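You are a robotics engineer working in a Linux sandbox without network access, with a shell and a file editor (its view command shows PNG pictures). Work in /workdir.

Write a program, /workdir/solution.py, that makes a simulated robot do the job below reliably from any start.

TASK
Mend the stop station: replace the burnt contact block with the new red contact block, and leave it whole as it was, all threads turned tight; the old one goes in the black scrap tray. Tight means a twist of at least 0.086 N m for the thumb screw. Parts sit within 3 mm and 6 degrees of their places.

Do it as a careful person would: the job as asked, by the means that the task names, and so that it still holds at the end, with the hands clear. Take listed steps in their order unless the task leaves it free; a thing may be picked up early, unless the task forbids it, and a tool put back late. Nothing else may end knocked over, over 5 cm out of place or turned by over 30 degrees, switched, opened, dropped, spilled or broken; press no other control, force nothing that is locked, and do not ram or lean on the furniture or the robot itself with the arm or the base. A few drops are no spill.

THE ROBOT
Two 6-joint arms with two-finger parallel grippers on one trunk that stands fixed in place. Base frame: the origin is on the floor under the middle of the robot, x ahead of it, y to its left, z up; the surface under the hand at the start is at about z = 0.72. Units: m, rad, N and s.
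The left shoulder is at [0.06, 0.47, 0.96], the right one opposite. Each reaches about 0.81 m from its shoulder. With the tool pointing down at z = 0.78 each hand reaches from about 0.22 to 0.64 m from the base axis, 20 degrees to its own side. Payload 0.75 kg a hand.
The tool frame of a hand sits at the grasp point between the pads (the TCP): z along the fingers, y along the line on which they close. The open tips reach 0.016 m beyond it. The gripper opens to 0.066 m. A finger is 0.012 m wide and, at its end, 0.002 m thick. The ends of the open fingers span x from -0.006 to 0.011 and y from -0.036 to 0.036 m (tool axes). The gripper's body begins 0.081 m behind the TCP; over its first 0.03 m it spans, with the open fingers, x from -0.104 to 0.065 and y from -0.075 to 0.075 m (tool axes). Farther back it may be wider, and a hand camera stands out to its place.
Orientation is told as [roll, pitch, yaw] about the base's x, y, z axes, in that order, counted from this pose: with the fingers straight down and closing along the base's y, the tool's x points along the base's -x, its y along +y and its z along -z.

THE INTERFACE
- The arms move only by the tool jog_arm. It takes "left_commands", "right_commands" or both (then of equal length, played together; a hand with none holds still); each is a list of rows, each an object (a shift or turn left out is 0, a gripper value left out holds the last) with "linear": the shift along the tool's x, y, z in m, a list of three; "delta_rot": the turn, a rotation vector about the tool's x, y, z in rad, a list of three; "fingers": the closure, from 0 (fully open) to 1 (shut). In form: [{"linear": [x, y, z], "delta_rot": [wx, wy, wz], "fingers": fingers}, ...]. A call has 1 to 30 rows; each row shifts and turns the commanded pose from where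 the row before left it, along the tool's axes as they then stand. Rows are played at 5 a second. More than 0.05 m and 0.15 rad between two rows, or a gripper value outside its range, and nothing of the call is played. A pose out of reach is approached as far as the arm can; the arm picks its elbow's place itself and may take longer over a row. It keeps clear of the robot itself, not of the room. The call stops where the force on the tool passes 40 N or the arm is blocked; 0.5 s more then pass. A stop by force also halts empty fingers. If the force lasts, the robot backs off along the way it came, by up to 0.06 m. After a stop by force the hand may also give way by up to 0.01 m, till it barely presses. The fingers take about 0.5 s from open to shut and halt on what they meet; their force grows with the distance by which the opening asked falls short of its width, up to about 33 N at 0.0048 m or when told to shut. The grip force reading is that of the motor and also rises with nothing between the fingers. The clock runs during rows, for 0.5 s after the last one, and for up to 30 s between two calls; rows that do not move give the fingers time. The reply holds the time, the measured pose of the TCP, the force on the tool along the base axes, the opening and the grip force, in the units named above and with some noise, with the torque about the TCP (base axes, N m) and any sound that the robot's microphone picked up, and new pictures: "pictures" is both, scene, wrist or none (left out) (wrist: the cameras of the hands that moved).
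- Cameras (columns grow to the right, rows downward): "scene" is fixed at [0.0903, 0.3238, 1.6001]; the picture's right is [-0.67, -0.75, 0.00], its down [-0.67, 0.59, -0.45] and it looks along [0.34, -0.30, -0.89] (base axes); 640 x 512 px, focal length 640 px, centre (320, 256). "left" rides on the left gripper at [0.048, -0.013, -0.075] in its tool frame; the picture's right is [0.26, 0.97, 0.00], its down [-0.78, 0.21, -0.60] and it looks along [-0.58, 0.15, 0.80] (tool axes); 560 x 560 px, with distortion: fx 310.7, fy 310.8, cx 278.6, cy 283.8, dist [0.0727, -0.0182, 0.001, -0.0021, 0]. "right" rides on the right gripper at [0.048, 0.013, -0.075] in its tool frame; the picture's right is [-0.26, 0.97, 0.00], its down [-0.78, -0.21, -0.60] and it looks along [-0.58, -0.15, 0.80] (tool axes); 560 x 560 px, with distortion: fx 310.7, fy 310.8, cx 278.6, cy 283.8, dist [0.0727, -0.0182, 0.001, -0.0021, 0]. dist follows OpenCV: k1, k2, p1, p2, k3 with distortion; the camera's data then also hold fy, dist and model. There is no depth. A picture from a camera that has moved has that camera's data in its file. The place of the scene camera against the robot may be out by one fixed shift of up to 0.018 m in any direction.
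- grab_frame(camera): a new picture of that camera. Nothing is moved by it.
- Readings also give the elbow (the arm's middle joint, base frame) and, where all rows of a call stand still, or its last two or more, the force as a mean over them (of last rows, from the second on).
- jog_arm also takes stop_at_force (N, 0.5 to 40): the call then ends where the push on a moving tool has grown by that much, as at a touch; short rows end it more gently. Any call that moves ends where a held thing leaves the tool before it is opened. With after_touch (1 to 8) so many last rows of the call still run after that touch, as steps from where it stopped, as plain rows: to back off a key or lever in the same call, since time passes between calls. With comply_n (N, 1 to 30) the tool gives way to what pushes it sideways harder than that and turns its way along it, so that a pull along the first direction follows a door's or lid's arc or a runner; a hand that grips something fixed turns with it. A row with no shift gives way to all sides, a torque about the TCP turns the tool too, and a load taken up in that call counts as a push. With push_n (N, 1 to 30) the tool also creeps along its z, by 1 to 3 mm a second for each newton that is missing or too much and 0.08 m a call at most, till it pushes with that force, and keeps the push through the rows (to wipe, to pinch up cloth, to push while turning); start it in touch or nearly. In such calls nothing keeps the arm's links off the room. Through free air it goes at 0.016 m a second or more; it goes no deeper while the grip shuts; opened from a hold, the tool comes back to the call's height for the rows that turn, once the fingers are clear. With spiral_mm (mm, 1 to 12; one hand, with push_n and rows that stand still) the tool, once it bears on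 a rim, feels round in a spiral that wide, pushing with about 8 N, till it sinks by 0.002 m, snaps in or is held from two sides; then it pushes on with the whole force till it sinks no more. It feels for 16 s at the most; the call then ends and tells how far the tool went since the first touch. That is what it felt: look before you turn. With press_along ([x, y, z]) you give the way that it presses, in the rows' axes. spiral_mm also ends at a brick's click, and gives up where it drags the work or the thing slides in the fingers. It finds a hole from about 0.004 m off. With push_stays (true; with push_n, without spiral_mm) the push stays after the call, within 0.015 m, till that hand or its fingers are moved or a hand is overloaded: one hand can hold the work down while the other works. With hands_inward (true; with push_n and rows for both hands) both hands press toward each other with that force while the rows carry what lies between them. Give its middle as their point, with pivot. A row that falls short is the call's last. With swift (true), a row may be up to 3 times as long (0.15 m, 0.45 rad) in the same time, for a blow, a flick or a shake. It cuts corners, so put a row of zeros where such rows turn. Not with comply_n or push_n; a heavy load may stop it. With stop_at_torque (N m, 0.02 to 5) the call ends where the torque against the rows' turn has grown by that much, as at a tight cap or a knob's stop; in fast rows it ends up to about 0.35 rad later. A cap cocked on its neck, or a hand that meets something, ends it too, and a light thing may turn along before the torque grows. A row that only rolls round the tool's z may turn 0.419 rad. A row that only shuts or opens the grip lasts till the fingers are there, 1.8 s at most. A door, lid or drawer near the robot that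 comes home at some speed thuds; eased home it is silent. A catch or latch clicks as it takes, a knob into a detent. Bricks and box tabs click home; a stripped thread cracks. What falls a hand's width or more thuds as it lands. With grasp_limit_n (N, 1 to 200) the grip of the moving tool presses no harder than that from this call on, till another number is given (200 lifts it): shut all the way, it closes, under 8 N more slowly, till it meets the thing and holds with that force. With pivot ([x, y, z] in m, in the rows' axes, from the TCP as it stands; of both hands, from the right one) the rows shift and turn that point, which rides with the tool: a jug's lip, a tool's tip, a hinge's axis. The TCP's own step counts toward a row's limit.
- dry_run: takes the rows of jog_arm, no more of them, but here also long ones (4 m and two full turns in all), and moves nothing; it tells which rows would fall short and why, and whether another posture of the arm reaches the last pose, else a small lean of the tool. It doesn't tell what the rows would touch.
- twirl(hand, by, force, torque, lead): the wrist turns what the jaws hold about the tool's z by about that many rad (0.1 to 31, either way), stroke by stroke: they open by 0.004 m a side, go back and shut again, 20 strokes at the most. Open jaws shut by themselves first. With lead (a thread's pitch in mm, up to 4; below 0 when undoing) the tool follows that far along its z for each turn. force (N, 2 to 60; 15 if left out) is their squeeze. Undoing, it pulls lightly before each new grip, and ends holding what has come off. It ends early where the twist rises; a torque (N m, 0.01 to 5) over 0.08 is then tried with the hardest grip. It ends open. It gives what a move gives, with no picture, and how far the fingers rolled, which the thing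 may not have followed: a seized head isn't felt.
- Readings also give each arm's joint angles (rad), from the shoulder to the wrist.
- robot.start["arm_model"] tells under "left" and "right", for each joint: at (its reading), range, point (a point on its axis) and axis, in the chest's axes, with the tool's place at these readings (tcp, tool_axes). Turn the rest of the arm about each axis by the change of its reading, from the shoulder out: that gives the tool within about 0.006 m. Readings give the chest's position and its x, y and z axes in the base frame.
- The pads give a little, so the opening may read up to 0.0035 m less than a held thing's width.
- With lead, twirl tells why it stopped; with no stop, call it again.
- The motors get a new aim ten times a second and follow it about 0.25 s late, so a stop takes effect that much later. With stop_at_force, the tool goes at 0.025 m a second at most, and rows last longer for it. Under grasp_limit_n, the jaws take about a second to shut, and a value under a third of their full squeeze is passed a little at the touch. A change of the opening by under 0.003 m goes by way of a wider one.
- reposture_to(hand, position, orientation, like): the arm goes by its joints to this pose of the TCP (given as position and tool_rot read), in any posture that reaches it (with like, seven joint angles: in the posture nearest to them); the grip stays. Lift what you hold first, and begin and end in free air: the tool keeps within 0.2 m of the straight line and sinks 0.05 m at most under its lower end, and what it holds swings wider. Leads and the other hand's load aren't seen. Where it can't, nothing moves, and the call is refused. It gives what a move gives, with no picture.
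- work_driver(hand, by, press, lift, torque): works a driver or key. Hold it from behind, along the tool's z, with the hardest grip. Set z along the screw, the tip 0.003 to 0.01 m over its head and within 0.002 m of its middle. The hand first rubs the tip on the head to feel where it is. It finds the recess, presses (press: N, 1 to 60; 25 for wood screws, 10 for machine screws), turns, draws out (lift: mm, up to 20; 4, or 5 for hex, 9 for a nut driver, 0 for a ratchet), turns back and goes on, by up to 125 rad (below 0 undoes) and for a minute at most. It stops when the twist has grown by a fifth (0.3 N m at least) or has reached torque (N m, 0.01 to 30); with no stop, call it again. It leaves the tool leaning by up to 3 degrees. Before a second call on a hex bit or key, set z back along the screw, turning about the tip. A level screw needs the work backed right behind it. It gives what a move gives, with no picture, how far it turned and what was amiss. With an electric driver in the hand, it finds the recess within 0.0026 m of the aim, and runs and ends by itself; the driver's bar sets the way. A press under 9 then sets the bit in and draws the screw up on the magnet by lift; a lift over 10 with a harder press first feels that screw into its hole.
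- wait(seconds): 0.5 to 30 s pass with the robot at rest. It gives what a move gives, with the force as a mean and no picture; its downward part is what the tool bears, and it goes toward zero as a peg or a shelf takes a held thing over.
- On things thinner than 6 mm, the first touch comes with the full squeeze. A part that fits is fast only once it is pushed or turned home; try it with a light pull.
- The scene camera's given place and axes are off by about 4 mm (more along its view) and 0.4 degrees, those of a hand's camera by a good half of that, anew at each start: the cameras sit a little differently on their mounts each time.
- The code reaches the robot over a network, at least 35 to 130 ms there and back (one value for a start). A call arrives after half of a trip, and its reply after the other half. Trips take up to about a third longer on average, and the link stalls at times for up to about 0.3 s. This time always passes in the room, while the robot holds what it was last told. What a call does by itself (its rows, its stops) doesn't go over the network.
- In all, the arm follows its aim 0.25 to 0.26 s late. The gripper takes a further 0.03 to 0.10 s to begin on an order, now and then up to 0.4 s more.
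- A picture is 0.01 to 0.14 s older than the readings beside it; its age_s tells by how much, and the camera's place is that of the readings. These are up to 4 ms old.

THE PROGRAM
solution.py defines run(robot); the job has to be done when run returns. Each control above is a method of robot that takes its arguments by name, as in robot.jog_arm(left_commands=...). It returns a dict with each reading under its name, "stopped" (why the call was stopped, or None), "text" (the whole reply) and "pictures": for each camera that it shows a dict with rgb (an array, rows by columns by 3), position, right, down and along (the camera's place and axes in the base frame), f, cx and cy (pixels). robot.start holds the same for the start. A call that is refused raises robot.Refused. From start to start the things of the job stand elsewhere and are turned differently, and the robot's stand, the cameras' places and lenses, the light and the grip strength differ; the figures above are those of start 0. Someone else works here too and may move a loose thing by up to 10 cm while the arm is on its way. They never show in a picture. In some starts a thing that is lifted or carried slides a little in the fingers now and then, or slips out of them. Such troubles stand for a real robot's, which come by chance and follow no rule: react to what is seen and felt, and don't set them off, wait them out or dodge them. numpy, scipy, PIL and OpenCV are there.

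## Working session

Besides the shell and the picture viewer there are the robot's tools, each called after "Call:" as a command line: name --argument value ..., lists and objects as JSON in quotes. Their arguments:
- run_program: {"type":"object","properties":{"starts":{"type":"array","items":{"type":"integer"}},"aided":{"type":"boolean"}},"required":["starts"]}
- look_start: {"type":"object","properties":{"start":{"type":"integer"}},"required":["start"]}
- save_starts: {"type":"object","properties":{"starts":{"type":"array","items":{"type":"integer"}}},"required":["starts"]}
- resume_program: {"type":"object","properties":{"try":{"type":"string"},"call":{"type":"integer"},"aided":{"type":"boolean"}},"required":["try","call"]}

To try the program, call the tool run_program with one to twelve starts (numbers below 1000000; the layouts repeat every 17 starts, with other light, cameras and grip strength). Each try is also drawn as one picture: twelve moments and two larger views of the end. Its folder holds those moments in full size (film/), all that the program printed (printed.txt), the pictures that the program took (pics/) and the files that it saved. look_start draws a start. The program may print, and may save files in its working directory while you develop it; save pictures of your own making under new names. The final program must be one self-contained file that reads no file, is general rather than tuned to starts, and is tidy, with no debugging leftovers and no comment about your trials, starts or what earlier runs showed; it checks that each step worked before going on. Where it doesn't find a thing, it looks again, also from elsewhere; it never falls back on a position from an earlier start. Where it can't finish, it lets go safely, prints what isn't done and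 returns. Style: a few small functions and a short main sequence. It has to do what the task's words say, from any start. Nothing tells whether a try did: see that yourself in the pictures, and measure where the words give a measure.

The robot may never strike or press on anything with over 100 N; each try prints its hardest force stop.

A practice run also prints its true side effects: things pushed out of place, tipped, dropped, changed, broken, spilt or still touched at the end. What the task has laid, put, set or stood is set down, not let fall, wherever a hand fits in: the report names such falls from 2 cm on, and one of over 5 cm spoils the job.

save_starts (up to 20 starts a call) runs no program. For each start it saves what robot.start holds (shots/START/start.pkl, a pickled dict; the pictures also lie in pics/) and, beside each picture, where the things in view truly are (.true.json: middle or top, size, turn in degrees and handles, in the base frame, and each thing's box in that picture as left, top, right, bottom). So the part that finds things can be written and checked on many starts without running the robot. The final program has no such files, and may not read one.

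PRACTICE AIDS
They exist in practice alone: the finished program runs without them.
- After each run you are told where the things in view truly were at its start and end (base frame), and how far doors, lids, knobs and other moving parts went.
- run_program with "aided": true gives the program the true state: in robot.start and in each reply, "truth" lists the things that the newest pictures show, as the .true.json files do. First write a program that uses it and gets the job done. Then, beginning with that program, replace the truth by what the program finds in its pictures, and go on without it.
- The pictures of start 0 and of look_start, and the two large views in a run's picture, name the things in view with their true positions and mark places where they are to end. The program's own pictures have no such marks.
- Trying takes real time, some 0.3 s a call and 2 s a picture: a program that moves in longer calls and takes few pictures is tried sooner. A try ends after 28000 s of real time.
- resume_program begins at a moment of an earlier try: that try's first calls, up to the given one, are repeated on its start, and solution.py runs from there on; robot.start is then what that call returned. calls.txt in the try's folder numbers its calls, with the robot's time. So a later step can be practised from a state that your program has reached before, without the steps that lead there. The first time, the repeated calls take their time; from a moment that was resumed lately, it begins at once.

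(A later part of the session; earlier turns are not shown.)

```bash
cd /workdir; cat dev/b_vis.py
```

```text
# ---------------------------------------------------------------- shapes of the things
# A shape is a list of convex parts (colour, points); a part without a colour only hides others.
# The station's parts share one frame: on the table under the middle of the lid, x toward the blue button.

SCREWS = [(-95, -26), (-95, 26), (95, 26), (95, -26)]
RED_SEATS, SEAT_FLOOR, SEAT_RIM = (-67, -33), 4, 11
BUTTON = [(12.2, 66.3), (12.2, 73.65), (11.3, 75.2)]
MUSHROOM = [(13.2, 66.6), (18.7, 73.7), (18.7, 81.4), (17.7, 82.4), (10.2, 86.2)]
LID = ([('yellow', box(104.9, 35.9, 23.65, 57)), ('red', lathe(-50, 0, MUSHROOM)),
        ('green', lathe(0, 0, BUTTON)), ('blue', lathe(50, 0, BUTTON))]
       + [(None, lathe(x, y, [(8, 57), (8, 77)], 12)) for x, y in SCREWS])
PLATE = ([('white', box(81.85, 28.95, 34.4, 37.8))]
         + [('shade', lathe(x, 0, [(9, 37.8), (9, 40.1)])) for x in (-50, 0, 50)]
         + [(None, box(2.5, 13, 37.8, 48.5, x)) for x in (-25, 25)])
BOSSES = ([('white', lathe(x, y, [(6.2, 22.1)], 20)) for x, y in SCREWS]
          + [('shade', lathe(x, y, [(3, 21.3)], 16)) for x, y in SCREWS])
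TRAY = [('dark', box(50, 37.5, 0, 24, bevel=2))]
BURNT = [('rust', box(6.9, 16.9, 0, 28, bevel=1.2))]


def block(colour, x=0, foot=0):
    return ([(colour, box(6.9, 16.9, foot, foot + 28, x, bevel=1.2)), ('white', box(4.05, 4.05, foot + 28, foot + 30, x))]
            + [('yellow', lathe(x, y, [(3.03, foot + 28.2)], 16)) for y in (-11.5, 11.5)])


def open_base(sound=(), hidden=()):
    """The base with sound red blocks in some seats, and blocks that only hide in others."""
    blocks = [('blue', 50), ('green', 2)] + [('red', x) for x in sound]
    seats = blocks[:2] + [('red', x) for x in RED_SEATS]
    return (BOSSES + [part for colour, x in blocks for part in block(colour, x, SEAT_FLOOR)]
            + [(colour, box(9.2, 19.8, 4.5, 11.2, x)) for colour, x in seats]
            + [(None, box(7, 17, SEAT_FLOOR, 34, x)) for x in hidden]
            + [(None, lathe(x, y, [(3, 4), (3, 42)], 8)) for x, y in ((25, -23), (-25, 23))])


def finger_edges(gap):
    """Short pieces of the fingertips' outline, in the tool frame."""
    pieces, t = [], np.linspace(0.15, 0.9, 8)[:, None]
    for s in (-1, 1):
        front, back, outer = np.array([[7.9, 0, 16.4], [-1.55, -0.2 * s, 16], [7.63, 2.5 * s, 16.4]])
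        for a, b in ((front, back), (back, back + [-8.5, 2.2 * s, -25]), (outer + [5.2, 10.3 * s, -25], outer)):
            pieces.append(np.stack([a + t * (b - a), a + (t + 0.01 * s) * (b - a)], 1) * MM + [0, s * gap / 2, 0])
    return np.concatenate(pieces)


def finger_bodies(gap):
    """Convex bodies that cover the fingers, in the tool frame."""
    blade = [[9, -0.5, 17], [-3, -0.5, 17], [9, 3, 17], [-26, 3, -55], [22, 30, -50], [26, 4, -45], [-15, 30, -55]]
    root = [[24, 3, -25], [24, 32, -30], [-30, 3, -60], [-30, 40, -60], [30, 3, -62], [30, 40, -62]]
    return [(np.array(b) * MM + [0, gap / 2, 0]) * [1, s, 1] for s in (-1, 1) for b in (blade, root)]


# ---------------------------------------------------------------- seeing

HUES = {
    'yellow': lambda r, g, b: np.minimum(r - b, 1.5 * (g - b)),
    'red': lambda r, g, b: r - 1.4 * g,
    'rust': lambda r, g, b: 1.5 * np.minimum(r - g, 2 * (r - g) - 2 * abs(g - b)),
    'green': lambda r, g, b: np.minimum(g - r, 1.5 * (g - b)),
    'blue': lambda r, g, b: b - r,
}
GREYS = {
    'dark': lambda r, g, b: 130 - np.maximum(np.maximum(r, g), b),
    'white': lambda r, g, b: np.minimum(np.minimum(r, g), b),
    'shade': lambda r, g, b: 255 - np.minimum(np.minimum(r, g), b),
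}


def hull(points):
    """Indices and flat coordinates of the outline of points in a camera's frame."""
    flat = points[:, :2] / np.maximum(points[:, 2:], 0.004)
    order = cv2.convexHull(flat.astype(np.float32), returnPoints=False)[:, 0]
    return order, flat[order]


def within(polygon, points, margin):
    side = np.roll(polygon, -1, 0) - polygon
    out = side[:, ::-1] * [1, -1] / (np.linalg.norm(side, axis=1)[:, None] + 1e-12)
    return (points @ out.T < (polygon * out).sum(1) + margin).all(-1)


class View:
    """A picture with its camera's pose, and the bodies (in the camera's frame) that cover a part of it."""

    def __init__(self, picture):
        self.rgb = picture['rgb'].astype(np.float32)
        axes = np.column_stack([picture['right'], picture['down'], picture['along']])
        self.camera = pose(Rotation.from_matrix(axes).as_matrix(), picture['position'])
        self.focal = np.array([picture['f'], picture.get('fy', picture['f'])])
        self.centre = np.array([picture['cx'], picture['cy']])
        self.dist = np.array(picture.get('dist', np.zeros(5)), float)
        self.covers, self.layers = [], {}

    def layer(self, colour):
        """How strongly each pixel has this colour."""
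        if colour not in self.layers:
            gain = np.sqrt(220 / (self.rgb.max(2) + 20)) if colour in HUES else 1     # evens out light and shade
            self.layers[colour] = np.maximum({**HUES, **GREYS}[colour](*np.moveaxis(self.rgb, 2, 0)), 0) * gain
        return self.layers[colour]

    def pixels(self, local):
        """Where points in the camera's frame show."""
        x, y = np.moveaxis(local[..., :2] / np.maximum(local[..., 2:], 0.004), -1, 0)
        k1, k2, p1, p2, k3 = self.dist
        r = np.minimum(x * x + y * y, 3)
        g = 1 + r * (k1 + r * (k2 + r * k3))
        bent = [x * g + 2 * p1 * x * y + p2 * (r + 2 * x * x), y * g + 2 * p2 * x * y + p1 * (r + 2 * y * y)]
        return np.stack(bent, -1) * self.focal + self.centre

    def shows(self, local):
        """Which points in the camera's frame are in the picture and not covered."""
        pixels, flat = self.pixels(local), local[..., :2] / np.maximum(local[..., 2:], 0.004)
        shows = (local[..., 2] > 0.02) & (pixels > 6).all(-1) & (pixels < np.array(self.rgb.shape[1::-1]) - 7).all(-1)
        for body in self.covers:
            shows &= ~within(hull(body)[1], flat, 4 / self.focal[0])
        return shows

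    def sample(self, image, points):
        """An image's values at a grid of points in the room, and which of them show."""
        local = apply(inv(self.camera), points)
        return cv2.remap(image, self.pixels(local).astype(np.float32), None, cv2.INTER_LINEAR), self.shows(local)

    def normals(self, pieces):
        pixels = self.pixels(pieces)
        along = pixels[:, 1] - pixels[:, 0]
        return pixels[:, 0], along[:, ::-1] * [1, -1] / (np.linalg.norm(along, axis=1)[:, None] + 1e-12)

    def edges(self, colour, pixels, normals, reach):
        """The steps out of this colour near the pixels, along the normals, and which are clear."""
        t = np.arange(-reach - 3, reach + 3.01, 0.5)
        line = pixels[:, None] + t[:, None] * normals[:, None]
        side = (normals[:, ::-1] * [1, -1])[:, None]
        profile = sum(map_coordinates(self.layer(colour), (line + k * side).T[::-1], order=1, mode='nearest').T
                      for k in (-1, 0, 1)) / 3
        fall = -2 * gaussian_filter1d(profile, 1.6, axis=1, order=1, mode='nearest')
        i, k = np.arange(len(pixels)), 6 + (fall * np.exp(-0.5 * (t / reach) ** 2))[:, 6:-6].argmax(1)
        for _ in range(2):
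            k = k - 1 + np.argmax([fall[i, k - 1], fall[i, k], fall[i, k + 1]], 0)
        a, b, c = fall[i, k - 1], fall[i, k], fall[i, k + 1]
        offset = t[k] + 0.25 * np.clip((a - c) / np.minimum(a - 2 * b + c, -1e-6), -2, 2)
        return pixels + offset[:, None] * normals, b > 5


def outline(view, shape, to_camera):
    """For each coloured part, the points of its outline that show: (colour, points, pixels, normals)."""
    hulls, tops = [hull(apply(to_camera, points)) for _, points in shape], [points[:, 2].max() for _, points in shape]
    for k, (colour, points) in enumerate(shape):
        if colour is None:
            continue
        order, flat = hulls[k]
        count = np.clip(np.linalg.norm(np.roll(flat, -1, 0) - flat, axis=1) * view.focal[0] / 4, 1, 90).astype(int)
        a, b = points[np.repeat(order, count)], points[np.repeat(np.roll(order, -1), count)]
        t = np.concatenate([(np.arange(n) + 0.5) / n for n in count])[:, None]
        pieces = np.stack([a + t * (b - a), a + (t + 0.01) * (b - a)], 1)
        local = apply(to_camera, pieces)
        shows, flat = view.shows(local[:, 0]), local[:, 0, :2] / local[:, 0, 2:]
        for j, (other, _) in enumerate(shape):
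            under = shows & ((pieces[:, 0, 2] < tops[j] - MM) | (other == colour))
            if j != k and under.any():
                shows[under] = ~within(hulls[j][1], flat[under], 3 / view.focal[0])
        if shows.any():
            yield colour, pieces[shows, 0], *view.normals(local[shows])


def robust_step(misses, x, spread, scale):
    """One Gauss-Newton step on pixel misses that ignores outliers; x is held to 0 by `spread`."""
    r = misses(x)
    J = np.array([(misses(x + step) - r) / 1e-6 for step in 1e-6 * np.eye(len(x))]).T
    weight, prior = 0.25 / (scale ** 2 + r ** 2), 1 / spread ** 2
    return x - np.linalg.solve(J.T @ (J * weight[:, None]) + np.diag(prior), J.T @ (weight * r) + prior * x)


def fit(view, shape, place, spread, reach=16):
    """Fits a shape's outline to the picture, within `spread` of a place. Gives the share that matches, and the pose."""
    x, to_camera = np.zeros(6), inv(view.camera)
    while reach > 1.9:
        found = [(points, normals, *view.edges(colour, pixels, normals, round(reach)), np.full(len(points), len(points)))
                 for colour, points, pixels, normals in outline(view, shape, to_camera @ nudged(place, x))]
        if sum(part[3].sum() for part in found) < 12:
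            return 0, place
        points, normals, targets, clear, sizes = map(np.concatenate, zip(*found))

        def misses(x):
            return ((view.pixels(apply(to_camera @ nudged(place, x), points)) - targets) * normals).sum(1) * clear

        for _ in range(3):
            x = robust_step(misses, x, spread, max(0.5, reach / 4))
        reach *= 0.75
    return np.average(clear & (abs(misses(x)) < 1), weights=sizes ** -0.5), nudged(place, x)


def refit(view, shape, place, spread):
    """Like fit, but where the match is poor it also starts from places round about."""
    best = fit(view, shape, place, spread)
    for a in np.arange(6) * np.pi / 3:
        if best[0] < 0.68:
            other = fit(view, shape, nudged(place, 6 * MM * np.r_[np.cos(a), np.sin(a), 0, 0, 0, 0]), spread)
            best = other if other[0] > best[0] + 0.03 else best
    return best


def true_mount(view, mount, gap):
    """The share of the fingertips' outline that matches, and the camera's place on the hand that they tell."""
    pieces, x = finger_edges(gap), np.zeros(3)
    for reach in (18, 14, 12, 9, 6, 4, 3):
        pixels, normals = view.normals(apply(inv(mount), pieces - x))
        targets, clear = view.edges('dark', pixels, -normals, reach)

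        def misses(x):
            return ((view.pixels(apply(inv(mount), pieces[:, 0] - x)) - targets) * normals).sum(1) * clear

        for _ in range(3):
            x = robust_step(misses, x, np.full(3, 4 * MM), reach / 6)
    return np.mean(clear & (abs(misses(x)) < 0.7)), pose(p=x) @ mount


def stamp(flat):
    """A convex figure (corners in cells) as a mask centred on the cell (0, 0)."""
    k = int(abs(flat).max()) + 4
    mask = np.zeros((2 * k + 1, 2 * k + 1), np.uint8)
    return cv2.fillConvexPoly(mask, cv2.convexHull(np.round((flat + k) * 16).astype(np.int32)), 1, shift=4)


def search(view, shape, middle, radius, turns, allowed):
    """The few level poses, within `radius` of a point, at which the shape's top faces stand out best."""
    span = max(np.linalg.norm(points[:, :2], axis=1).max() for _, points in shape)
    cell = 2 * MM if span < 0.05 else 3.5 * MM
    parts = [(colour, points) for colour, points in shape if colour and np.ptp(points[:, 0]) > 3.5 * cell]
    steps = np.arange(-radius - span - 5 * cell, radius + span + 5 * cell, cell)
    grid = np.dstack(np.meshgrid(steps, steps, [0.0])) + middle
    maps = [view.sample(view.layer(colour), grid + [0, 0, points[:, 2].max()]) for colour, points in parts]
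    scores = np.zeros((len(turns), *grid.shape[:2]), np.float32)
    for score, turn in zip(scores, turns):
        for (_, points), (values, shows) in zip(parts, maps):
            flat = (points @ rot([0, 0, turn]).T)[:, :2] / cell
            shift = np.round(flat.mean(0)).astype(int)
            inside = stamp(flat - shift)
            ring = cv2.dilate(inside, np.ones((5, 5), np.uint8)) - inside
            (a, seen_a), (b, seen_b) = ([cv2.filter2D(np.float32(image), -1, mask / mask.sum()) for image in (values * shows, shows)]
                                        for mask in (inside, ring))
            contrast = np.tanh((a / (seen_a + 0.01) - b / (seen_b + 0.01)) / 70) * np.minimum(seen_a, seen_b)
            score += np.roll(contrast, -shift[::-1], (0, 1)) / len(parts)
    best = scores.max(0) * (np.linalg.norm(grid - middle, axis=2) < radius) * allowed(grid)
    for _ in range(3):
        i = np.unravel_index(best.argmax(), best.shape)
        if best[i] > 0.2:
            yield pose(rot([0, 0, turns[scores[:, i[0], i[1]].argmax()]]), grid[i])
        best[np.linalg.norm(grid - grid[i], axis=2) < 0.02] = 0
```

```bash
cd /workdir; cat dev/c_arm.py; cat dev/dbg.py; cat dev/geo.py
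```

```text
# ---------------------------------------------------------------- moving

JOINTS = [0, 1, 3, 4, 5, 6]
STICK = np.array([2.5, 10, 6, 3, 3.5, 3]) * 1e-3     # by how much a joint's aim must lead before it moves
OPEN = 0.066
STILL = {'linear': [0, 0, 0]}
CLEAR, HIGH = TABLE + 0.125, TABLE + 0.25            # heights over the things at hand, and over the furniture


def grip_row(gap):
    return {'fingers': float(np.clip(1 - gap / OPEN, 0, 1))}


def roll_rows(angle, rate=0.41):
    n = int(abs(angle) / rate) + 1
    return [{'delta_rot': [0, 0, angle / n]}] * n


class Hand:
    """One arm. Its poses are true ones: the readings plus the error that its camera has shown."""

    def __init__(self, robot, side):
        self.robot, self.side = robot, side
        model, chest = robot.start['arm_model'][side], np.array(robot.start['chest position'])
        self.zero, self.limits = np.array(model['at'])[JOINTS], np.array(model['range'])[JOINTS]
        self.points, self.axes = np.array(model['point'])[JOINTS] + chest, np.array(model['axis'])[JOINTS]
        self.axes /= np.linalg.norm(self.axes, axis=1)[:, None]
        self.home = pose(Rotation.from_matrix(np.array(model['tool_axes']).T).as_matrix(), model['tcp'] + chest)
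        self.shoulder = self.points[1]
        self.error, self.lead, self.checked = np.zeros(6), np.zeros(6), None
        self.load, self.hold = None, None
        self.note(robot.start)
        self.mount = inv(self.read) @ View(robot.start['pictures'][side]).camera

    def note(self, reply):
        """Takes in the readings of a reply."""
        turn = Rotation.from_euler('xyz', reply[self.side + '_tool_rot']).as_matrix()
        self.read = pose(turn @ DOWN, reply[self.side + '_position'])
        self.joints = self.solve(self.read, np.array(reply[self.side + '_joint angles'])[JOINTS])
        self.reply, self.gap = reply, reply[self.side + '_finger_gap']
        return reply

    def bearing(self, point):
        return np.arctan2(point[1] - self.shoulder[1], point[0] - self.shoulder[0])

    def distance(self, points):
        return np.linalg.norm(np.asarray(points)[..., :2] - self.shoulder[:2], axis=-1)

    def swung(self, nudge, T, sign=1):
        """A nudge in the axes of the arm, told in the base's axes (or the reverse) with the hand at T."""
        return (nudge.reshape(2, 3) @ rot([0, 0, sign * self.bearing(T[:3, 3])]).T).ravel()

    @property
    def pose(self):
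        return nudged(self.read, self.swung(self.error, self.read))

    @property
    def doubt(self):
        """How far the pose may be off; this grows with the way from where it was last checked."""
        way = 1 if self.checked is None else np.linalg.norm(difference(self.read, self.checked) * [1, 1, 1, 0.2, 0.2, 0])
        return np.minimum(1 + 12 * way, 6) * np.r_[0, 0, 0.8 * MM, 0.5 * DEG, 0.5 * DEG, 0.5 * DEG]

    def correct(self, nudge):
        self.error = self.swung(difference(nudged(self.pose, nudge), self.read), self.read, -1)
        self.checked = self.read

    def forward(self, joints):
        """The read pose at these joint angles, and its Jacobian."""
        T, axes, points = np.eye(4), [], []
        for R, axis, point in zip(rot(self.axes * (joints - self.zero)[:, None]), self.axes, self.points):
            axes.append(T[:3, :3] @ axis)
            points.append(apply(T, point))
            T = T @ pose(R, point - R @ point)
        T = T @ self.home
        return T, np.vstack([np.cross(axes, T[:3, 3] - points).T, np.transpose(axes)])

    def solve(self, read, joints):
        for _ in range(40):
            T, J = self.forward(joints)
            miss = difference(read, T)
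            if abs(miss).max() < 1e-6:
                break
            step = np.linalg.solve(J.T @ J + 1e-5 * np.eye(6), J.T @ miss)
            joints = joints + step / max(1, abs(step).max() / 0.4)
        return joints

    def joints_for(self, target):
        """Joint angles for a true pose; None where it is out of reach."""
        read = nudged(target, -self.swung(self.error, target))
        bearing = self.bearing(read[:3, 3])
        swing, roll = bearing * self.axes[0, 2], wrap(yaw_of(read) - bearing) * np.sign(self.axes[5, 2])
        joints = self.solve(read, np.array([swing, 0.5, 1.4, 0, 1.2, roll]))
        margin = np.array([0.05, 0.025, 0.25, 0.05, 0.05, 0.05])
        fits = (joints > self.limits[:, 0] + margin).all() and (joints < self.limits[:, 1] - margin).all()
        return joints if fits and abs(difference(read, self.forward(joints)[0])).max() < 1e-4 else None

    def reaches(self, target):
        return self.joints_for(target) is not None

    def jog(self, rows, **options):
        return self.note(self.robot.jog_arm(**{self.side + '_commands': rows}, **options))

    def play(self, path):
        """Plays a list of aims, the first of which is the present one."""
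        steps = [inv(a) @ b for a, b in zip(path, path[1:])]
        rows = [{'linear': T[:3, 3].tolist(), 'delta_rot': rotvec(T[:3, :3]).tolist()} for T in steps]
        for i in range(0, len(rows), 30):
            if self.jog(rows[i:i + 30])['stopped']:
                self.lead = np.zeros(6)
                raise Trouble(f'the {self.side} hand was {self.reply["stopped"]}')

    def move(self, target, step=0.03):
        """Goes straight to a true pose, leading each joint by as much as its friction holds it back."""
        goal = self.joints_for(target)
        if goal is None:
            raise Trouble(f'the {self.side} hand cannot reach {target[:3, 3].round(3)}')
        aim = goal + STICK * np.clip((goal - self.joints) / 1.5e-3, -1, 1)
        first, last = self.forward(self.joints + self.lead)[0], self.forward(aim)[0]
        turn = (aim[0] - self.joints[0]) * self.axes[0, 2] + (aim[5] - self.joints[5]) * self.axes[5, 2]
        turn += wrap(yaw_of(last) - yaw_of(first) - turn)
        rest = difference(last, nudged(first, np.r_[0, 0, 0, 0, 0, turn]))
        n = int(max(np.linalg.norm(rest[:3]) / step, (abs(turn) + np.linalg.norm(rest[3:])) / 0.13)) + 1
        self.play([nudged(nudged(first, np.r_[0, 0, 0, 0, 0, turn * t]), rest * t) for t in np.linspace(0, 1, n + 1)])
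        self.lead = np.clip(aim - self.joints, -STICK, STICK)

    def settle(self, target, slack=0.7 * MM, step=0.03):
        """Moves to a true pose and corrects until the readings agree with it."""
        for _ in range(6):
            self.move(target, step)
            miss = difference(target, self.pose)
            if np.linalg.norm(miss[:3]) < slack and np.linalg.norm(miss[3:]) < slack / 0.07:
                break

    def relax(self):
        """Takes the lead off the joints, so that they do not creep on."""
        self.play([self.forward(self.joints + self.lead)[0], self.forward(self.joints)[0]])
        self.lead = np.zeros(6)

    def drawn_in(self, target):
        """The pose, drawn toward the shoulder till it is in reach."""
        inward = rot([0, 0, self.bearing(target[:3, 3])]) @ [-5 * MM, 0, 0]
        choices = (pose(target[:3, :3], target[:3, 3] + k * inward) for k in range(60))
        return next(filter(self.reaches, choices), target)

    def rise(self, z, step=0.03):
        if self.pose[2, 3] < z - 5 * MM:
            self.move(self.drawn_in(raised(self.pose, z - self.pose[2, 3])), step)

    def go(self, target, over=CLEAR):
        """Goes up to a clear height, across, and down to a pose."""
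        self.rise(over)
        if target[2, 3] < over:
            self.move(self.drawn_in(raised(target, over - target[2, 3])))
        self.move(target)

    def leaning(self, point, lean):
        """The tool at a point, its fingers leaning away from the shoulder."""
        return pose(rot([0, 0, self.bearing(point)]) @ rot([0, -lean, 0]) @ DOWN, point)

    def overlook(self, point):
        """Goes to where the camera has a point of the table in view from high up."""
        far = self.distance(point)
        out = np.clip(far - 0.01, 0.25, 0.47)
        above = np.r_[self.shoulder[:2] + (point[:2] - self.shoulder[:2]) * out / far, HIGH]
        self.rise(CLEAR)
        self.move(self.leaning(above, np.arctan2(far - out + 0.048, HIGH - TABLE + 0.075) - 11 * DEG))

    def park(self):
        self.rise(CLEAR)
        self.rise(HIGH)
        self.move(upright([self.shoulder[0] + 0.27, self.shoulder[1], HIGH + 0.07], 0))

    def fingers(self, gap, squeeze=200):
        self.jog([grip_row(gap)], grasp_limit_n=squeeze)

    def view(self):
        """A new picture from the hand."""
        view = View(self.jog([STILL], pictures='wrist')['pictures'][self.side])
        view.carrier, view.mount, view.covers = self.pose, self.mount, finger_bodies(self.gap)
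        return view

    def find_mount(self):
        """Measures where the camera sits on the hand; True if the fingertips showed clearly."""
        mount, share = true_mount(self.view(), self.gap)
        if share > 0.6:
            self.mount = mount
        return share > 0.6


import pickle
np.set_printoptions(precision=4, suppress=True, linewidth=220)
LOG=[]
_view=Hand.view
def _v(self):
    v=_view(self); r=self.reply
    LOG.append(dict(side=self.side,pic=r['pictures'][self.side],carrier=v.carrier.copy(),mount=v.mount.copy(),gap=self.gap,t=r['t'],truth=r.get('truth'),tag=TAG[0],error=self.error.copy()))
    return v
Hand.view=_v
TAG=['']
def dump(): pickle.dump(LOG,open('log.pkl','wb'))
def things(r,name): return [t for t in r.get('truth',[]) if t['name']==name]
def true_place(r,name):
    t=things(r,name)[0]; c=t.get('centre',t.get('top')); return on_table(c[0],c[1],t['yaw']*DEG)
import pickle,sys,time
for f in('a_geom','b_vis','c_arm'): exec(open(f'/workdir/dev/{f}.py').read())
np.set_printoptions(precision=4, suppress=True, linewidth=220)
def draw(v,shape,place,sc=2,im=None):
    if im is None: im=bgr(v,sc)
    for c,p,px,n in outline(v,shape,inv(v.camera)@place):
        for q in px: cv2.circle(im,tuple(np.round((q+.5)*sc-.5).astype(int)),1 if sc>1 else 0,(255,0,255),-1)
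    return im
def tile(ims,n,out):
    h=max(i.shape[0] for i in ims); w=max(i.shape[1] for i in ims); ims=[cv2.copyMakeBorder(i,0,h-i.shape[0],0,w-i.shape[1],0) for i in ims]
    while len(ims)%n: ims.append(ims[0]*0)
    cv2.imwrite(out,np.vstack([np.hstack(ims[i:i+n]) for i in range(0,len(ims),n)]))
def logs(run):
    out=[]
    for l in pickle.load(open(f'/workdir/runs/{run}/log.pkl','rb')):
        pic=dict(l['pic'])
        if isinstance(pic['rgb'],bytes): pic['rgb']=cv2.imdecode(np.frombuffer(pic['rgb'],np.uint8),1)
        v=View(pic); v.tag,v.side,v.truth,v.t=l['tag'],l['side'],{t['name']:t for t in l['truth'] or []},l['t']; v.info=l
        if l['side']!='scene': v.camera=l['carrier']@l['mount']; v.gap=l['gap']; v.covers=[apply(inv(l['mount']),b) for b in finger_bodies(v.gap)]
        out.append(v)
    return out
def bgr(v,sc=1): return cv2.resize(v.rgb[...,::-1].astype(np.uint8),None,fx=sc,fy=sc,interpolation=cv2.INTER_AREA if sc<1 else cv2.INTER_CUBIC)
def tplace(t): c=t.get('centre') or t.get('top'); return on_table(c[0],c[1],t['yaw']*DEG)
```

```bash
cd /workdir; cat dev_v1/dbg.py; for f in e8 e10 e11 e13 e14 e15 e16; do echo "#### $f"; cat dev_v1/$f.py; done
```

```text
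import pickle
np.set_printoptions(precision=4, suppress=True, linewidth=220)
LOG=[]
_note=Hand.note
def _n(self,reply):
    r=_note(self,reply)
    LOG.append(dict(side=self.side,error=self.error.copy(),mount=getattr(self,'mount',None),reply=reply))
    return r
Hand.note=_n
def dump(): pickle.dump(LOG,open('log.pkl','wb'))
def things(r,name): return [t for t in r['truth'] if t['name']==name]
def true_place(r,name):
    t=things(r,name)[0]; c=t.get('centre',t.get('top')); return on_table(c[0],c[1],t['yaw']*DEG)
def extra(r): return [l for l in r['text'].split('\n') if not l.startswith(('left_','right_','chest','t:')) and 'joints allow' not in l]
def show(h,tag,ref=None):
    d=h.pose if ref is None else inv(ref)@h.pose
    print(tag,'t',h.reply['t'],'p',np.round(d[:3,3]*1e3,1),'tilt',np.round(np.degrees(d[:2,2]),1),'yaw %.1f'%np.degrees(yaw_of(d)),'F',h.force,'Tz',h.reply[h.side+'_wrist_torque'][2],'gap %.1f'%(h.gap*1e3),h.reply['stopped'] or '',extra(h.reply) or '')
def truth(r,names=('station','contact','thumb')):
    for t in r.get('truth',[]):
        if any(n in t['name'] for n in names): print('     ',t['name'],t.get('centre'),t.get('yaw'),'tilt',t.get('tilt'))
def look(h,shape,place,sxy=5*MM,syaw=1*DEG,reach=16):
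    v=h.view(); T,x,share=fit(v,shape,place,np.r_[sxy,sxy,0,0,0,syaw],h.doubt,reach)
    if share>.5:
        h.error=difference(nudged(h.pose,x),h.read); h.doubt=np.r_[0,0,1*MM,.5*DEG,.5*DEG,.5*DEG]
    print('   look share %.2f'%share,'moved',np.round((T[:2,3]-place[:2,3])*1e3,1),'%.2f'%np.degrees(yaw_of(T)-yaw_of(place)),'err',np.round(h.error[2]*1e3,1),np.round(np.degrees(h.error[3:]),2))
    if share<=.5: raise Trouble('look failed')
    return T
def calib(h):
    v=View(h.robot.start['pictures'][h.side]); v.mount=h.mount; m,s=true_mount(v,OPEN); print('mount',h.side,np.round((m[:3,3]-h.mount[:3,3])*1e3,1),s); h.mount=m
def roll_yaw(h,p,q6):
    out=p-h.shoulder; az=np.arctan2(out[1],out[0])
    return az+q6*np.sign(h.axes[5,2])+h.error[5]
def undo(h,S,x,y,n=9):
    at=lambda z: upright(apply(S,np.array([x,y,z])*MM),a0)
    a0=roll_yaw(h,apply(S,[x*MM,y*MM,0]),-2.6*np.sign(h.axes[5,2]))
    h.move(at(110)); h.fingers(0.025)
    h.settle(at(95),1.5*MM); S=look(h,LID,S)
    for k in range(n):
        z=79+min(5,.66*k)
        if k==0 or np.linalg.norm(difference(at(z),h.pose)[:3])>1.2*MM: h.settle(at(z),step=.007); h.relax()
        h.jog([{'fingers':1}]+h.roll_rows(-5.2)+[{'linear':[0,0,0]}]*2+[{'fingers':1-.025/OPEN}]+h.roll_rows(5.2),grasp_limit_n=15)
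        if k%3==0: S=look(h,LID,S)
    h.move(at(115))
    return S
def resume(robot,run):
    """Hands with the calibration of an earlier try."""
    old=pickle.load(open(f'/workdir/runs/{run}/log.pkl','rb')); now=robot.start; first=old[0]['reply']
    robot.start=first; H=[Hand(robot,'left'),Hand(robot,'right')]
    for h in H:
        l=[l for l in old if l['side']==h.side and l['reply']['t']<=now['t']+.01][-1]
        if l['mount'] is not None: h.mount=l['mount']; h.error=l['error']
        else: calib(h)
        if h.error.any(): h.doubt=np.r_[0,0,1*MM,.5*DEG,.5*DEG,.5*DEG]
        h.note(now)
    return H
def leaning(h,p,lean):
    out=p-h.shoulder; az=np.arctan2(out[1],out[0])
    return pose(rot([0,0,az])@rot([0,-lean,0])@DOWN,p)
def tip_at(T,tip=(7.5,0,16.4)): return T@pose(p=-np.array(tip)*MM)
def dry(h,target):
    T=inv(h.forward(h.joints+h.lead)[0])@nudged(target,-h.error)
    r=h.robot.dry_run(**{h.side+'_commands':[{'linear':T[:3,3].tolist(),'delta_rot':rotvec(T[:3,:3]).tolist()}]}); print('dry',r['text'][:400])
def held(h,shape,grip,reach=16):
    v=h.view(); T,x,share=fit(v,shape,h.pose@grip,np.r_[[2*MM]*3,[3*DEG]*3],np.zeros(6),reach); g=inv(h.pose)@T
    d=difference(g,grip); print('   held share %.2f'%share,np.round(d[:3]*1e3,2),np.round(np.degrees(d[3:]),2))
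    return g
def screw_truth(r,p):
    ts=[t for t in r.get('truth',[]) if t['name']=='thumb screw']
    ts=[t for t in ts if np.linalg.norm(np.array(t['centre'][:2])-p[:2])<.015]
    l=things(r,'stop station lid')
    return ([(t['centre'],t['yaw'],t.get('tilt')) for t in ts],[(t['centre'],t['yaw']) for t in l])
#### e8
def run(robot):
  try:
    L,R=resume(robot,'011_start0')
    S=on_table(.363,.181,-114*DEG)
    at=lambda x,y,z,a=0: upright(apply(S,np.array([x,y,z])*MM),yaw_of(S)+a)
    A=np.pi/2
    L.settle(at(0,3,80,A),1.5*MM); S=look(L,PLATE,S)
    L.settle(at(0,3,68,A)); S=look(L,PLATE,S)
    L.settle(at(0,3,56,A),step=.005); L.relax(); S=look(L,PLATE,S); show(L,'at',S)
    L.jog([{'fingers':1}],grasp_limit_n=15); show(L,'shut',S); L.view(); truth(L.reply,['plate','base'])
    for z in (60,66,80,120):
        L.move(at(0,3,z,A),step=.005 if z<100 else .02); show(L,'up',S); L.view(); truth(L.reply,['plate','base'])
    P=lambda z: upright([.23,.40,TABLE+z*MM],-np.pi/2+A)
    P=lambda z: upright([.255,.17,TABLE+z*MM],-114*DEG+A)
    L.move(P(120)); L.settle(P(40),2*MM); 
    for z in (30,25,22):
        L.move(P(z),step=.005); show(L,'down'); L.view(); truth(L.reply,['plate'])
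    L.fingers(OPEN); L.move(P(120)); L.view(); truth(L.reply,['plate'])
    for x,y,z,a in [(0,0,150,1.57),(0,0,110,1.57),(0,0,70,1.57),(-50,0,70,1.57),(-50,0,55,1.57),(-50,-30,55,1.57),(-50,-60,55,1.57),(-50,30,70,1.57),(50,0,70,1.57),(80,0,70,3.14),(0,0,70,3.14),(-50,0,70,3.14),(-50,0,70,0),(-90,0,70,0),(0,0,70,0)]:
        L.move(at(x,y,z,a)); L.view()
    L.move(at(0,0,150,1.57),pictures='both'); print([t for t in L.reply['truth'] if 'block' in t['name'] or 'base' in t['name']])
  finally: dump()
#### e10
def run(robot):
  try:
    L,R=resume(robot,'012_start0')
    S=on_table(.363,.181,-114*DEG)
    at=lambda x,y,z,a=0: upright(apply(S,np.array([x,y,z])*MM),yaw_of(S)+a)
    A=np.pi/2; SH=BASE+block('red',-33,4)+seat('red',-33)+seat('red',-67)+[(None,box(7,17,4,34,-67))]
    L.settle(at(-67,3,80,A),1.5*MM); S=look(L,SH,S); L.fingers(.023)
    L.settle(at(-67,3,56,A)); S=look(L,SH,S)
    L.settle(at(-67,3,33,A),step=.005); L.relax(); S=look(L,SH,S); show(L,'at',S)
    Q=S
    rp=lambda x,z,lean=45: tip_at(leaning(R,apply(Q,np.array([x,0,z])*MM),lean*DEG))
    R.move(rp(160,150,20)); Q=look(R,SH,Q,8*MM,3*DEG,30); R.settle(rp(110,90,35),2*MM); Q=look(R,SH,Q); R.fingers(0)
    R.settle(rp(60,50),2*MM); Q=look(R,SH,Q); R.settle(rp(50,39)); Q=look(R,SH,Q); show(R,'R',Q); print(np.round(difference(Q,S)*1e3,1))
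    for x in (30,10,-10,-30): dry(R,rp(x,39))
    for z in (35,32,29,26):
        R.move(rp(50,z),step=.003); R.view(); print('tip',np.round(apply(inv(Q)@R.pose,[.0075,0,.0164])*1e3,1),R.force); truth(R.reply,['base'])
    L.jog([{'fingers':1}],grasp_limit_n=200,pictures='scene'); show(L,'shut',S)
    for z in (35,37,39,41,43,45,48,51,55):
        L.move(at(-67,3,z,A),step=.002); show(L,'up',S); L.view(); truth(L.reply,['burnt','base']); print('      R',L.reply['right_ft_force'],L.reply['right_position'])
  finally: dump()
#### e11
def run(robot):
  try:
    L,R=resume(robot,'014_start0')
    S=on_table(.360,.181,-113*DEG)
    at=lambda x,y,z,a=0: upright(apply(S,np.array([x,y,z])*MM),yaw_of(S)+a)
    A=np.pi/2; SH=BASE+block('red',-33,4)+seat('red',-33)+seat('red',-67)
    R.move(raised(R.pose,.05)); R.move(upright([.25,-.25,1.02],0))
    L.move(at(-67,3,100,A)); L.view()
    tr=lambda z: leaning(L,np.array([.452,-.03,TABLE+z*MM]),20*DEG)
    L.move(tr(100)); L.settle(tr(60),2*MM); L.view(); L.move(tr(42),step=.007); show(L,'tray'); 
    down=(L.pose[:3,:3].T@[0,0,-1]).tolist()
    L.jog([{'linear':[0,0,0]}]*8,push_n=2,press_along=down,pictures='wrist'); show(L,'pushed'); truth(L.reply,['burnt'])
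    L.fingers(.035); L.move(tr(100)); L.view(); truth(L.reply,['burnt','tray'])
    B=on_table(.361,-.006,-170*DEG); BL=block('red')
    bt=lambda z: upright(apply(B,np.array([0,3,z])*MM),yaw_of(B)+A)
    L.settle(bt(80),2*MM); B=look(L,BL,B,5*MM,5*DEG); L.settle(bt(50)); B=look(L,BL,B,2*MM,2*DEG)
    L.settle(bt(29),step=.007); L.relax(); B=look(L,BL,B,2*MM,2*DEG); show(L,'at',B); G=inv(L.pose)@B
    L.jog([{'fingers':1}],grasp_limit_n=200); show(L,'shut',B); G=held(L,BL,G)
    L.move(bt(100)); G=held(L,BL,G); truth(L.reply,['red contact'])
    tgt=lambda z: S@pose(p=[-.067,0,z*MM])@inv(G)
    L.move(tgt(70)); L.settle(tgt(50),2*MM); S=look(L,SH,S); G=held(L,BL,G)
    L.settle(tgt(28),step=.007); S=look(L,SH,S); L.settle(tgt(14),.5*MM,step=.005); S=look(L,SH,S); G=held(L,BL,G)
    L.settle(tgt(13),.4*MM,step=.005); S=look(L,SH,S); print('block in seat frame',np.round(difference(inv(S)@L.pose@G,pose(p=[-.067,0,.004]))*[1e3,1e3,1e3,57.3,57.3,57.3],2)); truth(L.reply,['red contact','base'])
  finally: dump()
#### e13
def run(robot):
  try:
    L,R=resume(robot,'015_start0')
    S=on_table(.3575,.175,-112*DEG)
    SH=BASE+block('red',-33,4)+seat('red',-33)+seat('red',-67); BL=block('red')
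    S=look(L,SH,S,reach=24); v=L.view(); P,sc=search(v,BL,L.pose@inv(upright([0,.003,.029],np.pi/2)),10*MM,[0],MM); G=held(L,BL,inv(L.pose)@P,8); G=held(L,BL,G,8)
    off=lambda: difference(inv(S)@L.pose@G,pose(p=[-.067,0,.011]))*[1e3,1e3,1e3,57.3,57.3,57.3]
    tgt=lambda z,x=0,y=0: S@pose(p=[-.067+x*MM,y*MM,.011+z*MM])@inv(G)
    rng=np.random.default_rng(0)
    def both():
        nonlocal S,G
        v=L.view(); T,x,s2=fit(v,BL,L.pose@G,np.r_[[2*MM]*3,[3*DEG]*3],np.zeros(6),10); G=inv(L.pose)@T
        v.fingers.append(apply(G,BL[0][1]))
        T,x,s=fit(v,SH,S,np.r_[3*MM,3*MM,0,0,0,DEG],L.doubt,10); S=T; L.error=difference(nudged(L.pose,x),L.read)
        assert min(s,s2)>.55,(s,s2)
        return '%.2f %.2f'%(s,s2)
    for k in range(10):
        L.move(tgt(30,*rng.uniform(-5,5,2))); L.settle(tgt(12),1.5*MM); both(); t0=L.reply['t']
        L.settle(tgt(4),.5*MM,step=.004); both(); o=[off()]
        for z in (2.5,1,-.5,-2,-2.5,-2.5):
            L.move(tgt(z),step=.001); o.append(off())
            if o[-1][2]<-1.7: break
        s=both(); print(k,'%.0fs'%(L.reply['t']-t0),' '.join(str(np.round(x[:3],1)) for x in o),'seen',np.round(off(),1),s,L.force,extra(L.reply))
        L.move(tgt(6),step=.002)
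        if extra(L.reply): print(extra(L.reply))
  finally: dump()
#### e14
def run(robot):
  try:
    L,R=resume(robot,'018_start0'); truth(robot.start,['red contact','base'])
    S=on_table(.3575,.175,-112*DEG); A=np.pi/2
    SH=BASE+block('red',-33,4)+seat('red',-33)+seat('red',-67)+block('red',-67,4)
    down=(L.pose[:3,:3].T@[0,0,-1]).tolist()
    L.jog([{'linear':[0,0,0]}]*6,push_n=5,press_along=down,pictures='wrist'); show(L,'pressed',S); truth(L.reply,['red contact','base'])
    L.relax(); L.fingers(.023); L.move(raised(L.pose,.04),step=.007); L.fingers(OPEN)
    at=lambda T,x,y,z,a=A: upright(apply(T,np.array([x,y,z])*MM),yaw_of(T)+a)
    L.settle(at(S,0,3,90),2*MM); S=look(L,SH,S); truth(L.reply,['red contact','base'])
    P=raised(on_table(.252,.171,-114*DEG),-34.4*MM)
    L.settle(at(P,0,3,95),2*MM); P=look(L,PLATE,P); L.settle(at(P,0,3,70)); P=look(L,PLATE,P); L.settle(at(P,0,3,56),step=.005); L.relax(); G=inv(L.pose)@P
    L.jog([{'fingers':1}],grasp_limit_n=15); L.move(at(P,0,3,140)); G=held(L,PLATE,G)
    tgt=lambda z,y=0: S@pose(p=[0,y*MM,z*MM])@inv(G)
    off=lambda: np.round(difference(inv(S)@L.pose@G,np.eye(4))*[1e3,1e3,1e3,57.3,57.3,57.3],1)
    def both(shape,SH):
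        nonlocal S,G
        v=L.view(); T,x,s2=fit(v,shape,L.pose@G,np.r_[[2*MM]*3,[3*DEG]*3],np.zeros(6),10); G=inv(L.pose)@T
        v.fingers.append(apply(G,shape[0][1]))
        T,x,s=fit(v,SH,S,np.r_[3*MM,3*MM,0,0,0,DEG],L.doubt,10); print('   both %.2f %.2f'%(s,s2),np.round(difference(T,S)[[0,1,5]]*[1e3,1e3,57.3],1))
        if s>.5: S=T; L.error=difference(nudged(L.pose,x),L.read)
    L.settle(tgt(50,10),2*MM); both(PLATE,SH); L.settle(tgt(30),1.5*MM); both(PLATE,SH); L.settle(tgt(13)); both(PLATE,SH); print(off())
    for z in (9,6,3,0,-1):
        L.move(tgt(z),step=.002); print(z,off(),L.force,extra(L.reply))
    both(PLATE,SH); print(off()); L.relax(); L.fingers(OPEN); L.settle(at(S,0,3,90),2*MM); S2=look(L,PLATE,S); truth(L.reply,['plate','base'])
    D=raised(on_table(.309,.444,-91*DEG),-23.65*MM)
    L.move(at(S,0,3,150)); L.move(at(D,-3,0,170,np.pi)); L.fingers(.045); L.settle(at(D,-3,0,120,np.pi),2*MM); D=look(L,LID,D); L.settle(at(D,-3,0,95,np.pi)); D=look(L,LID,D)
    L.settle(at(D,-3,0,75,np.pi),step=.005); L.relax(); G=inv(L.pose)@D; L.jog([{'fingers':1}],grasp_limit_n=200); G=held(L,LID,G); L.move(at(D,-3,0,160,np.pi)); G=held(L,LID,G); truth(L.reply,['lid'])
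    SH2=SH[:-4]+PLATE
    L.settle(tgt(60,60),2*MM); both(LID,SH2); L.settle(tgt(45,35),2*MM); both(LID,SH2); L.settle(tgt(35),1*MM); both(LID,SH2); L.settle(tgt(16)); print(off()); truth(L.reply,['lid','base'])
    for z in (12,9,6,3,0,-1):
        L.move(tgt(z),step=.002); print(z,off(),L.force,extra(L.reply))
    L.view(); L.relax(); L.fingers(.045); L.move(at(S,-3,0,150,np.pi)); S=look(L,LID,S); truth(L.reply,['lid','base','thumb'])
  finally: dump()
#### e15
def screw_truth(r,p):
    ts=[t for t in r.get('truth',[]) if t['name']=='thumb screw']
    ts=[t for t in ts if np.linalg.norm(np.array(t['centre'][:2])-p[:2])<.015]
    l=things(r,'stop station lid')
    return ([(t['centre'],t['yaw'],t.get('tilt')) for t in ts],[(t['centre'],t['yaw']) for t in l])
def run(robot):
  try:
    L,R=resume(robot,'019_start0'); h=L
    S=on_table(.3575,.175,-113*DEG); S=look(L,LID,S)
    x,y=-95,26
    at=lambda z: upright(apply(S,np.array([x,y,z])*MM),a0)
    a0=roll_yaw(h,apply(S,[x*MM,y*MM,0]),2.6*np.sign(h.axes[5,2]))
    h.move(at(120)); h.fingers(0.025)
    h.settle(at(100),1.5*MM); S=look(h,LID,S); print(screw_truth(h.reply,at(0)[:3,3]))
    for k in range(11):
        z=79+max(0,5-.66*k)
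        if k==0 or np.linalg.norm(difference(at(z),h.pose)[:3])>1.2*MM: h.settle(at(z),step=.007); h.relax()
        h.jog([{'fingers':1}]+h.roll_rows(5.2)+[{'linear':[0,0,0]}]*2,grasp_limit_n=10,pictures='wrist'); show(h,'end',S); print('      ',screw_truth(h.reply,at(0)[:3,3]))
        h.jog([{'fingers':1-.025/OPEN}]+h.roll_rows(-5.2))
        if k%3==0: S=look(h,LID,S)
    h.move(at(115)); S=look(h,LID,S); print(screw_truth(h.reply,at(0)[:3,3]))
  finally: dump()
#### e16
def run(robot):
  try:
    L,R=resume(robot,'020_start0'); h=L
    S=on_table(.355,.176,-113*DEG); S=look(L,LID,S)
    x,y=-95,26
    at=lambda z: upright(apply(S,np.array([x,y,z])*MM),a0)
    a0=roll_yaw(h,apply(S,[x*MM,y*MM,0]),1.0*np.sign(h.axes[5,2]))
    h.move(raised(h.pose,.02)); h.settle(at(100),1.5*MM); S=look(h,LID,S); print(screw_truth(h.reply,at(0)[:3,3]))
    for grip,thrs in ((10,(.03,.03,.04,.05,.07,.1,.14)),(15,(.1,.14,.2)),(22,(.14,.2,.27)),(200,(.2,.27,.35,.5))):
      for thr in thrs:
        h.settle(at(79),step=.007); h.relax()
        h.jog([{'fingers':1}],grasp_limit_n=grip); y0=yaw_of(h.read); gf=h.reply['left_gripper_force']
        h.jog(h.roll_rows(1.2,.06),stop_at_torque=thr,pictures='wrist'); print(grip,gf,thr,'turned %.0f'%np.degrees(wrap(y0-yaw_of(h.read))),'Tz',h.reply['left_wrist_torque'][2],h.reply['stopped'],extra(h.reply),screw_truth(h.reply,at(0)[:3,3]))
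        h.fingers(.025); h.lead=np.zeros(6)
        h.move(at(82)); S=look(h,LID,S)
    h.move(at(115)); S=look(h,LID,S); print(screw_truth(h.reply,at(0)[:3,3]))
  finally: dump()
```

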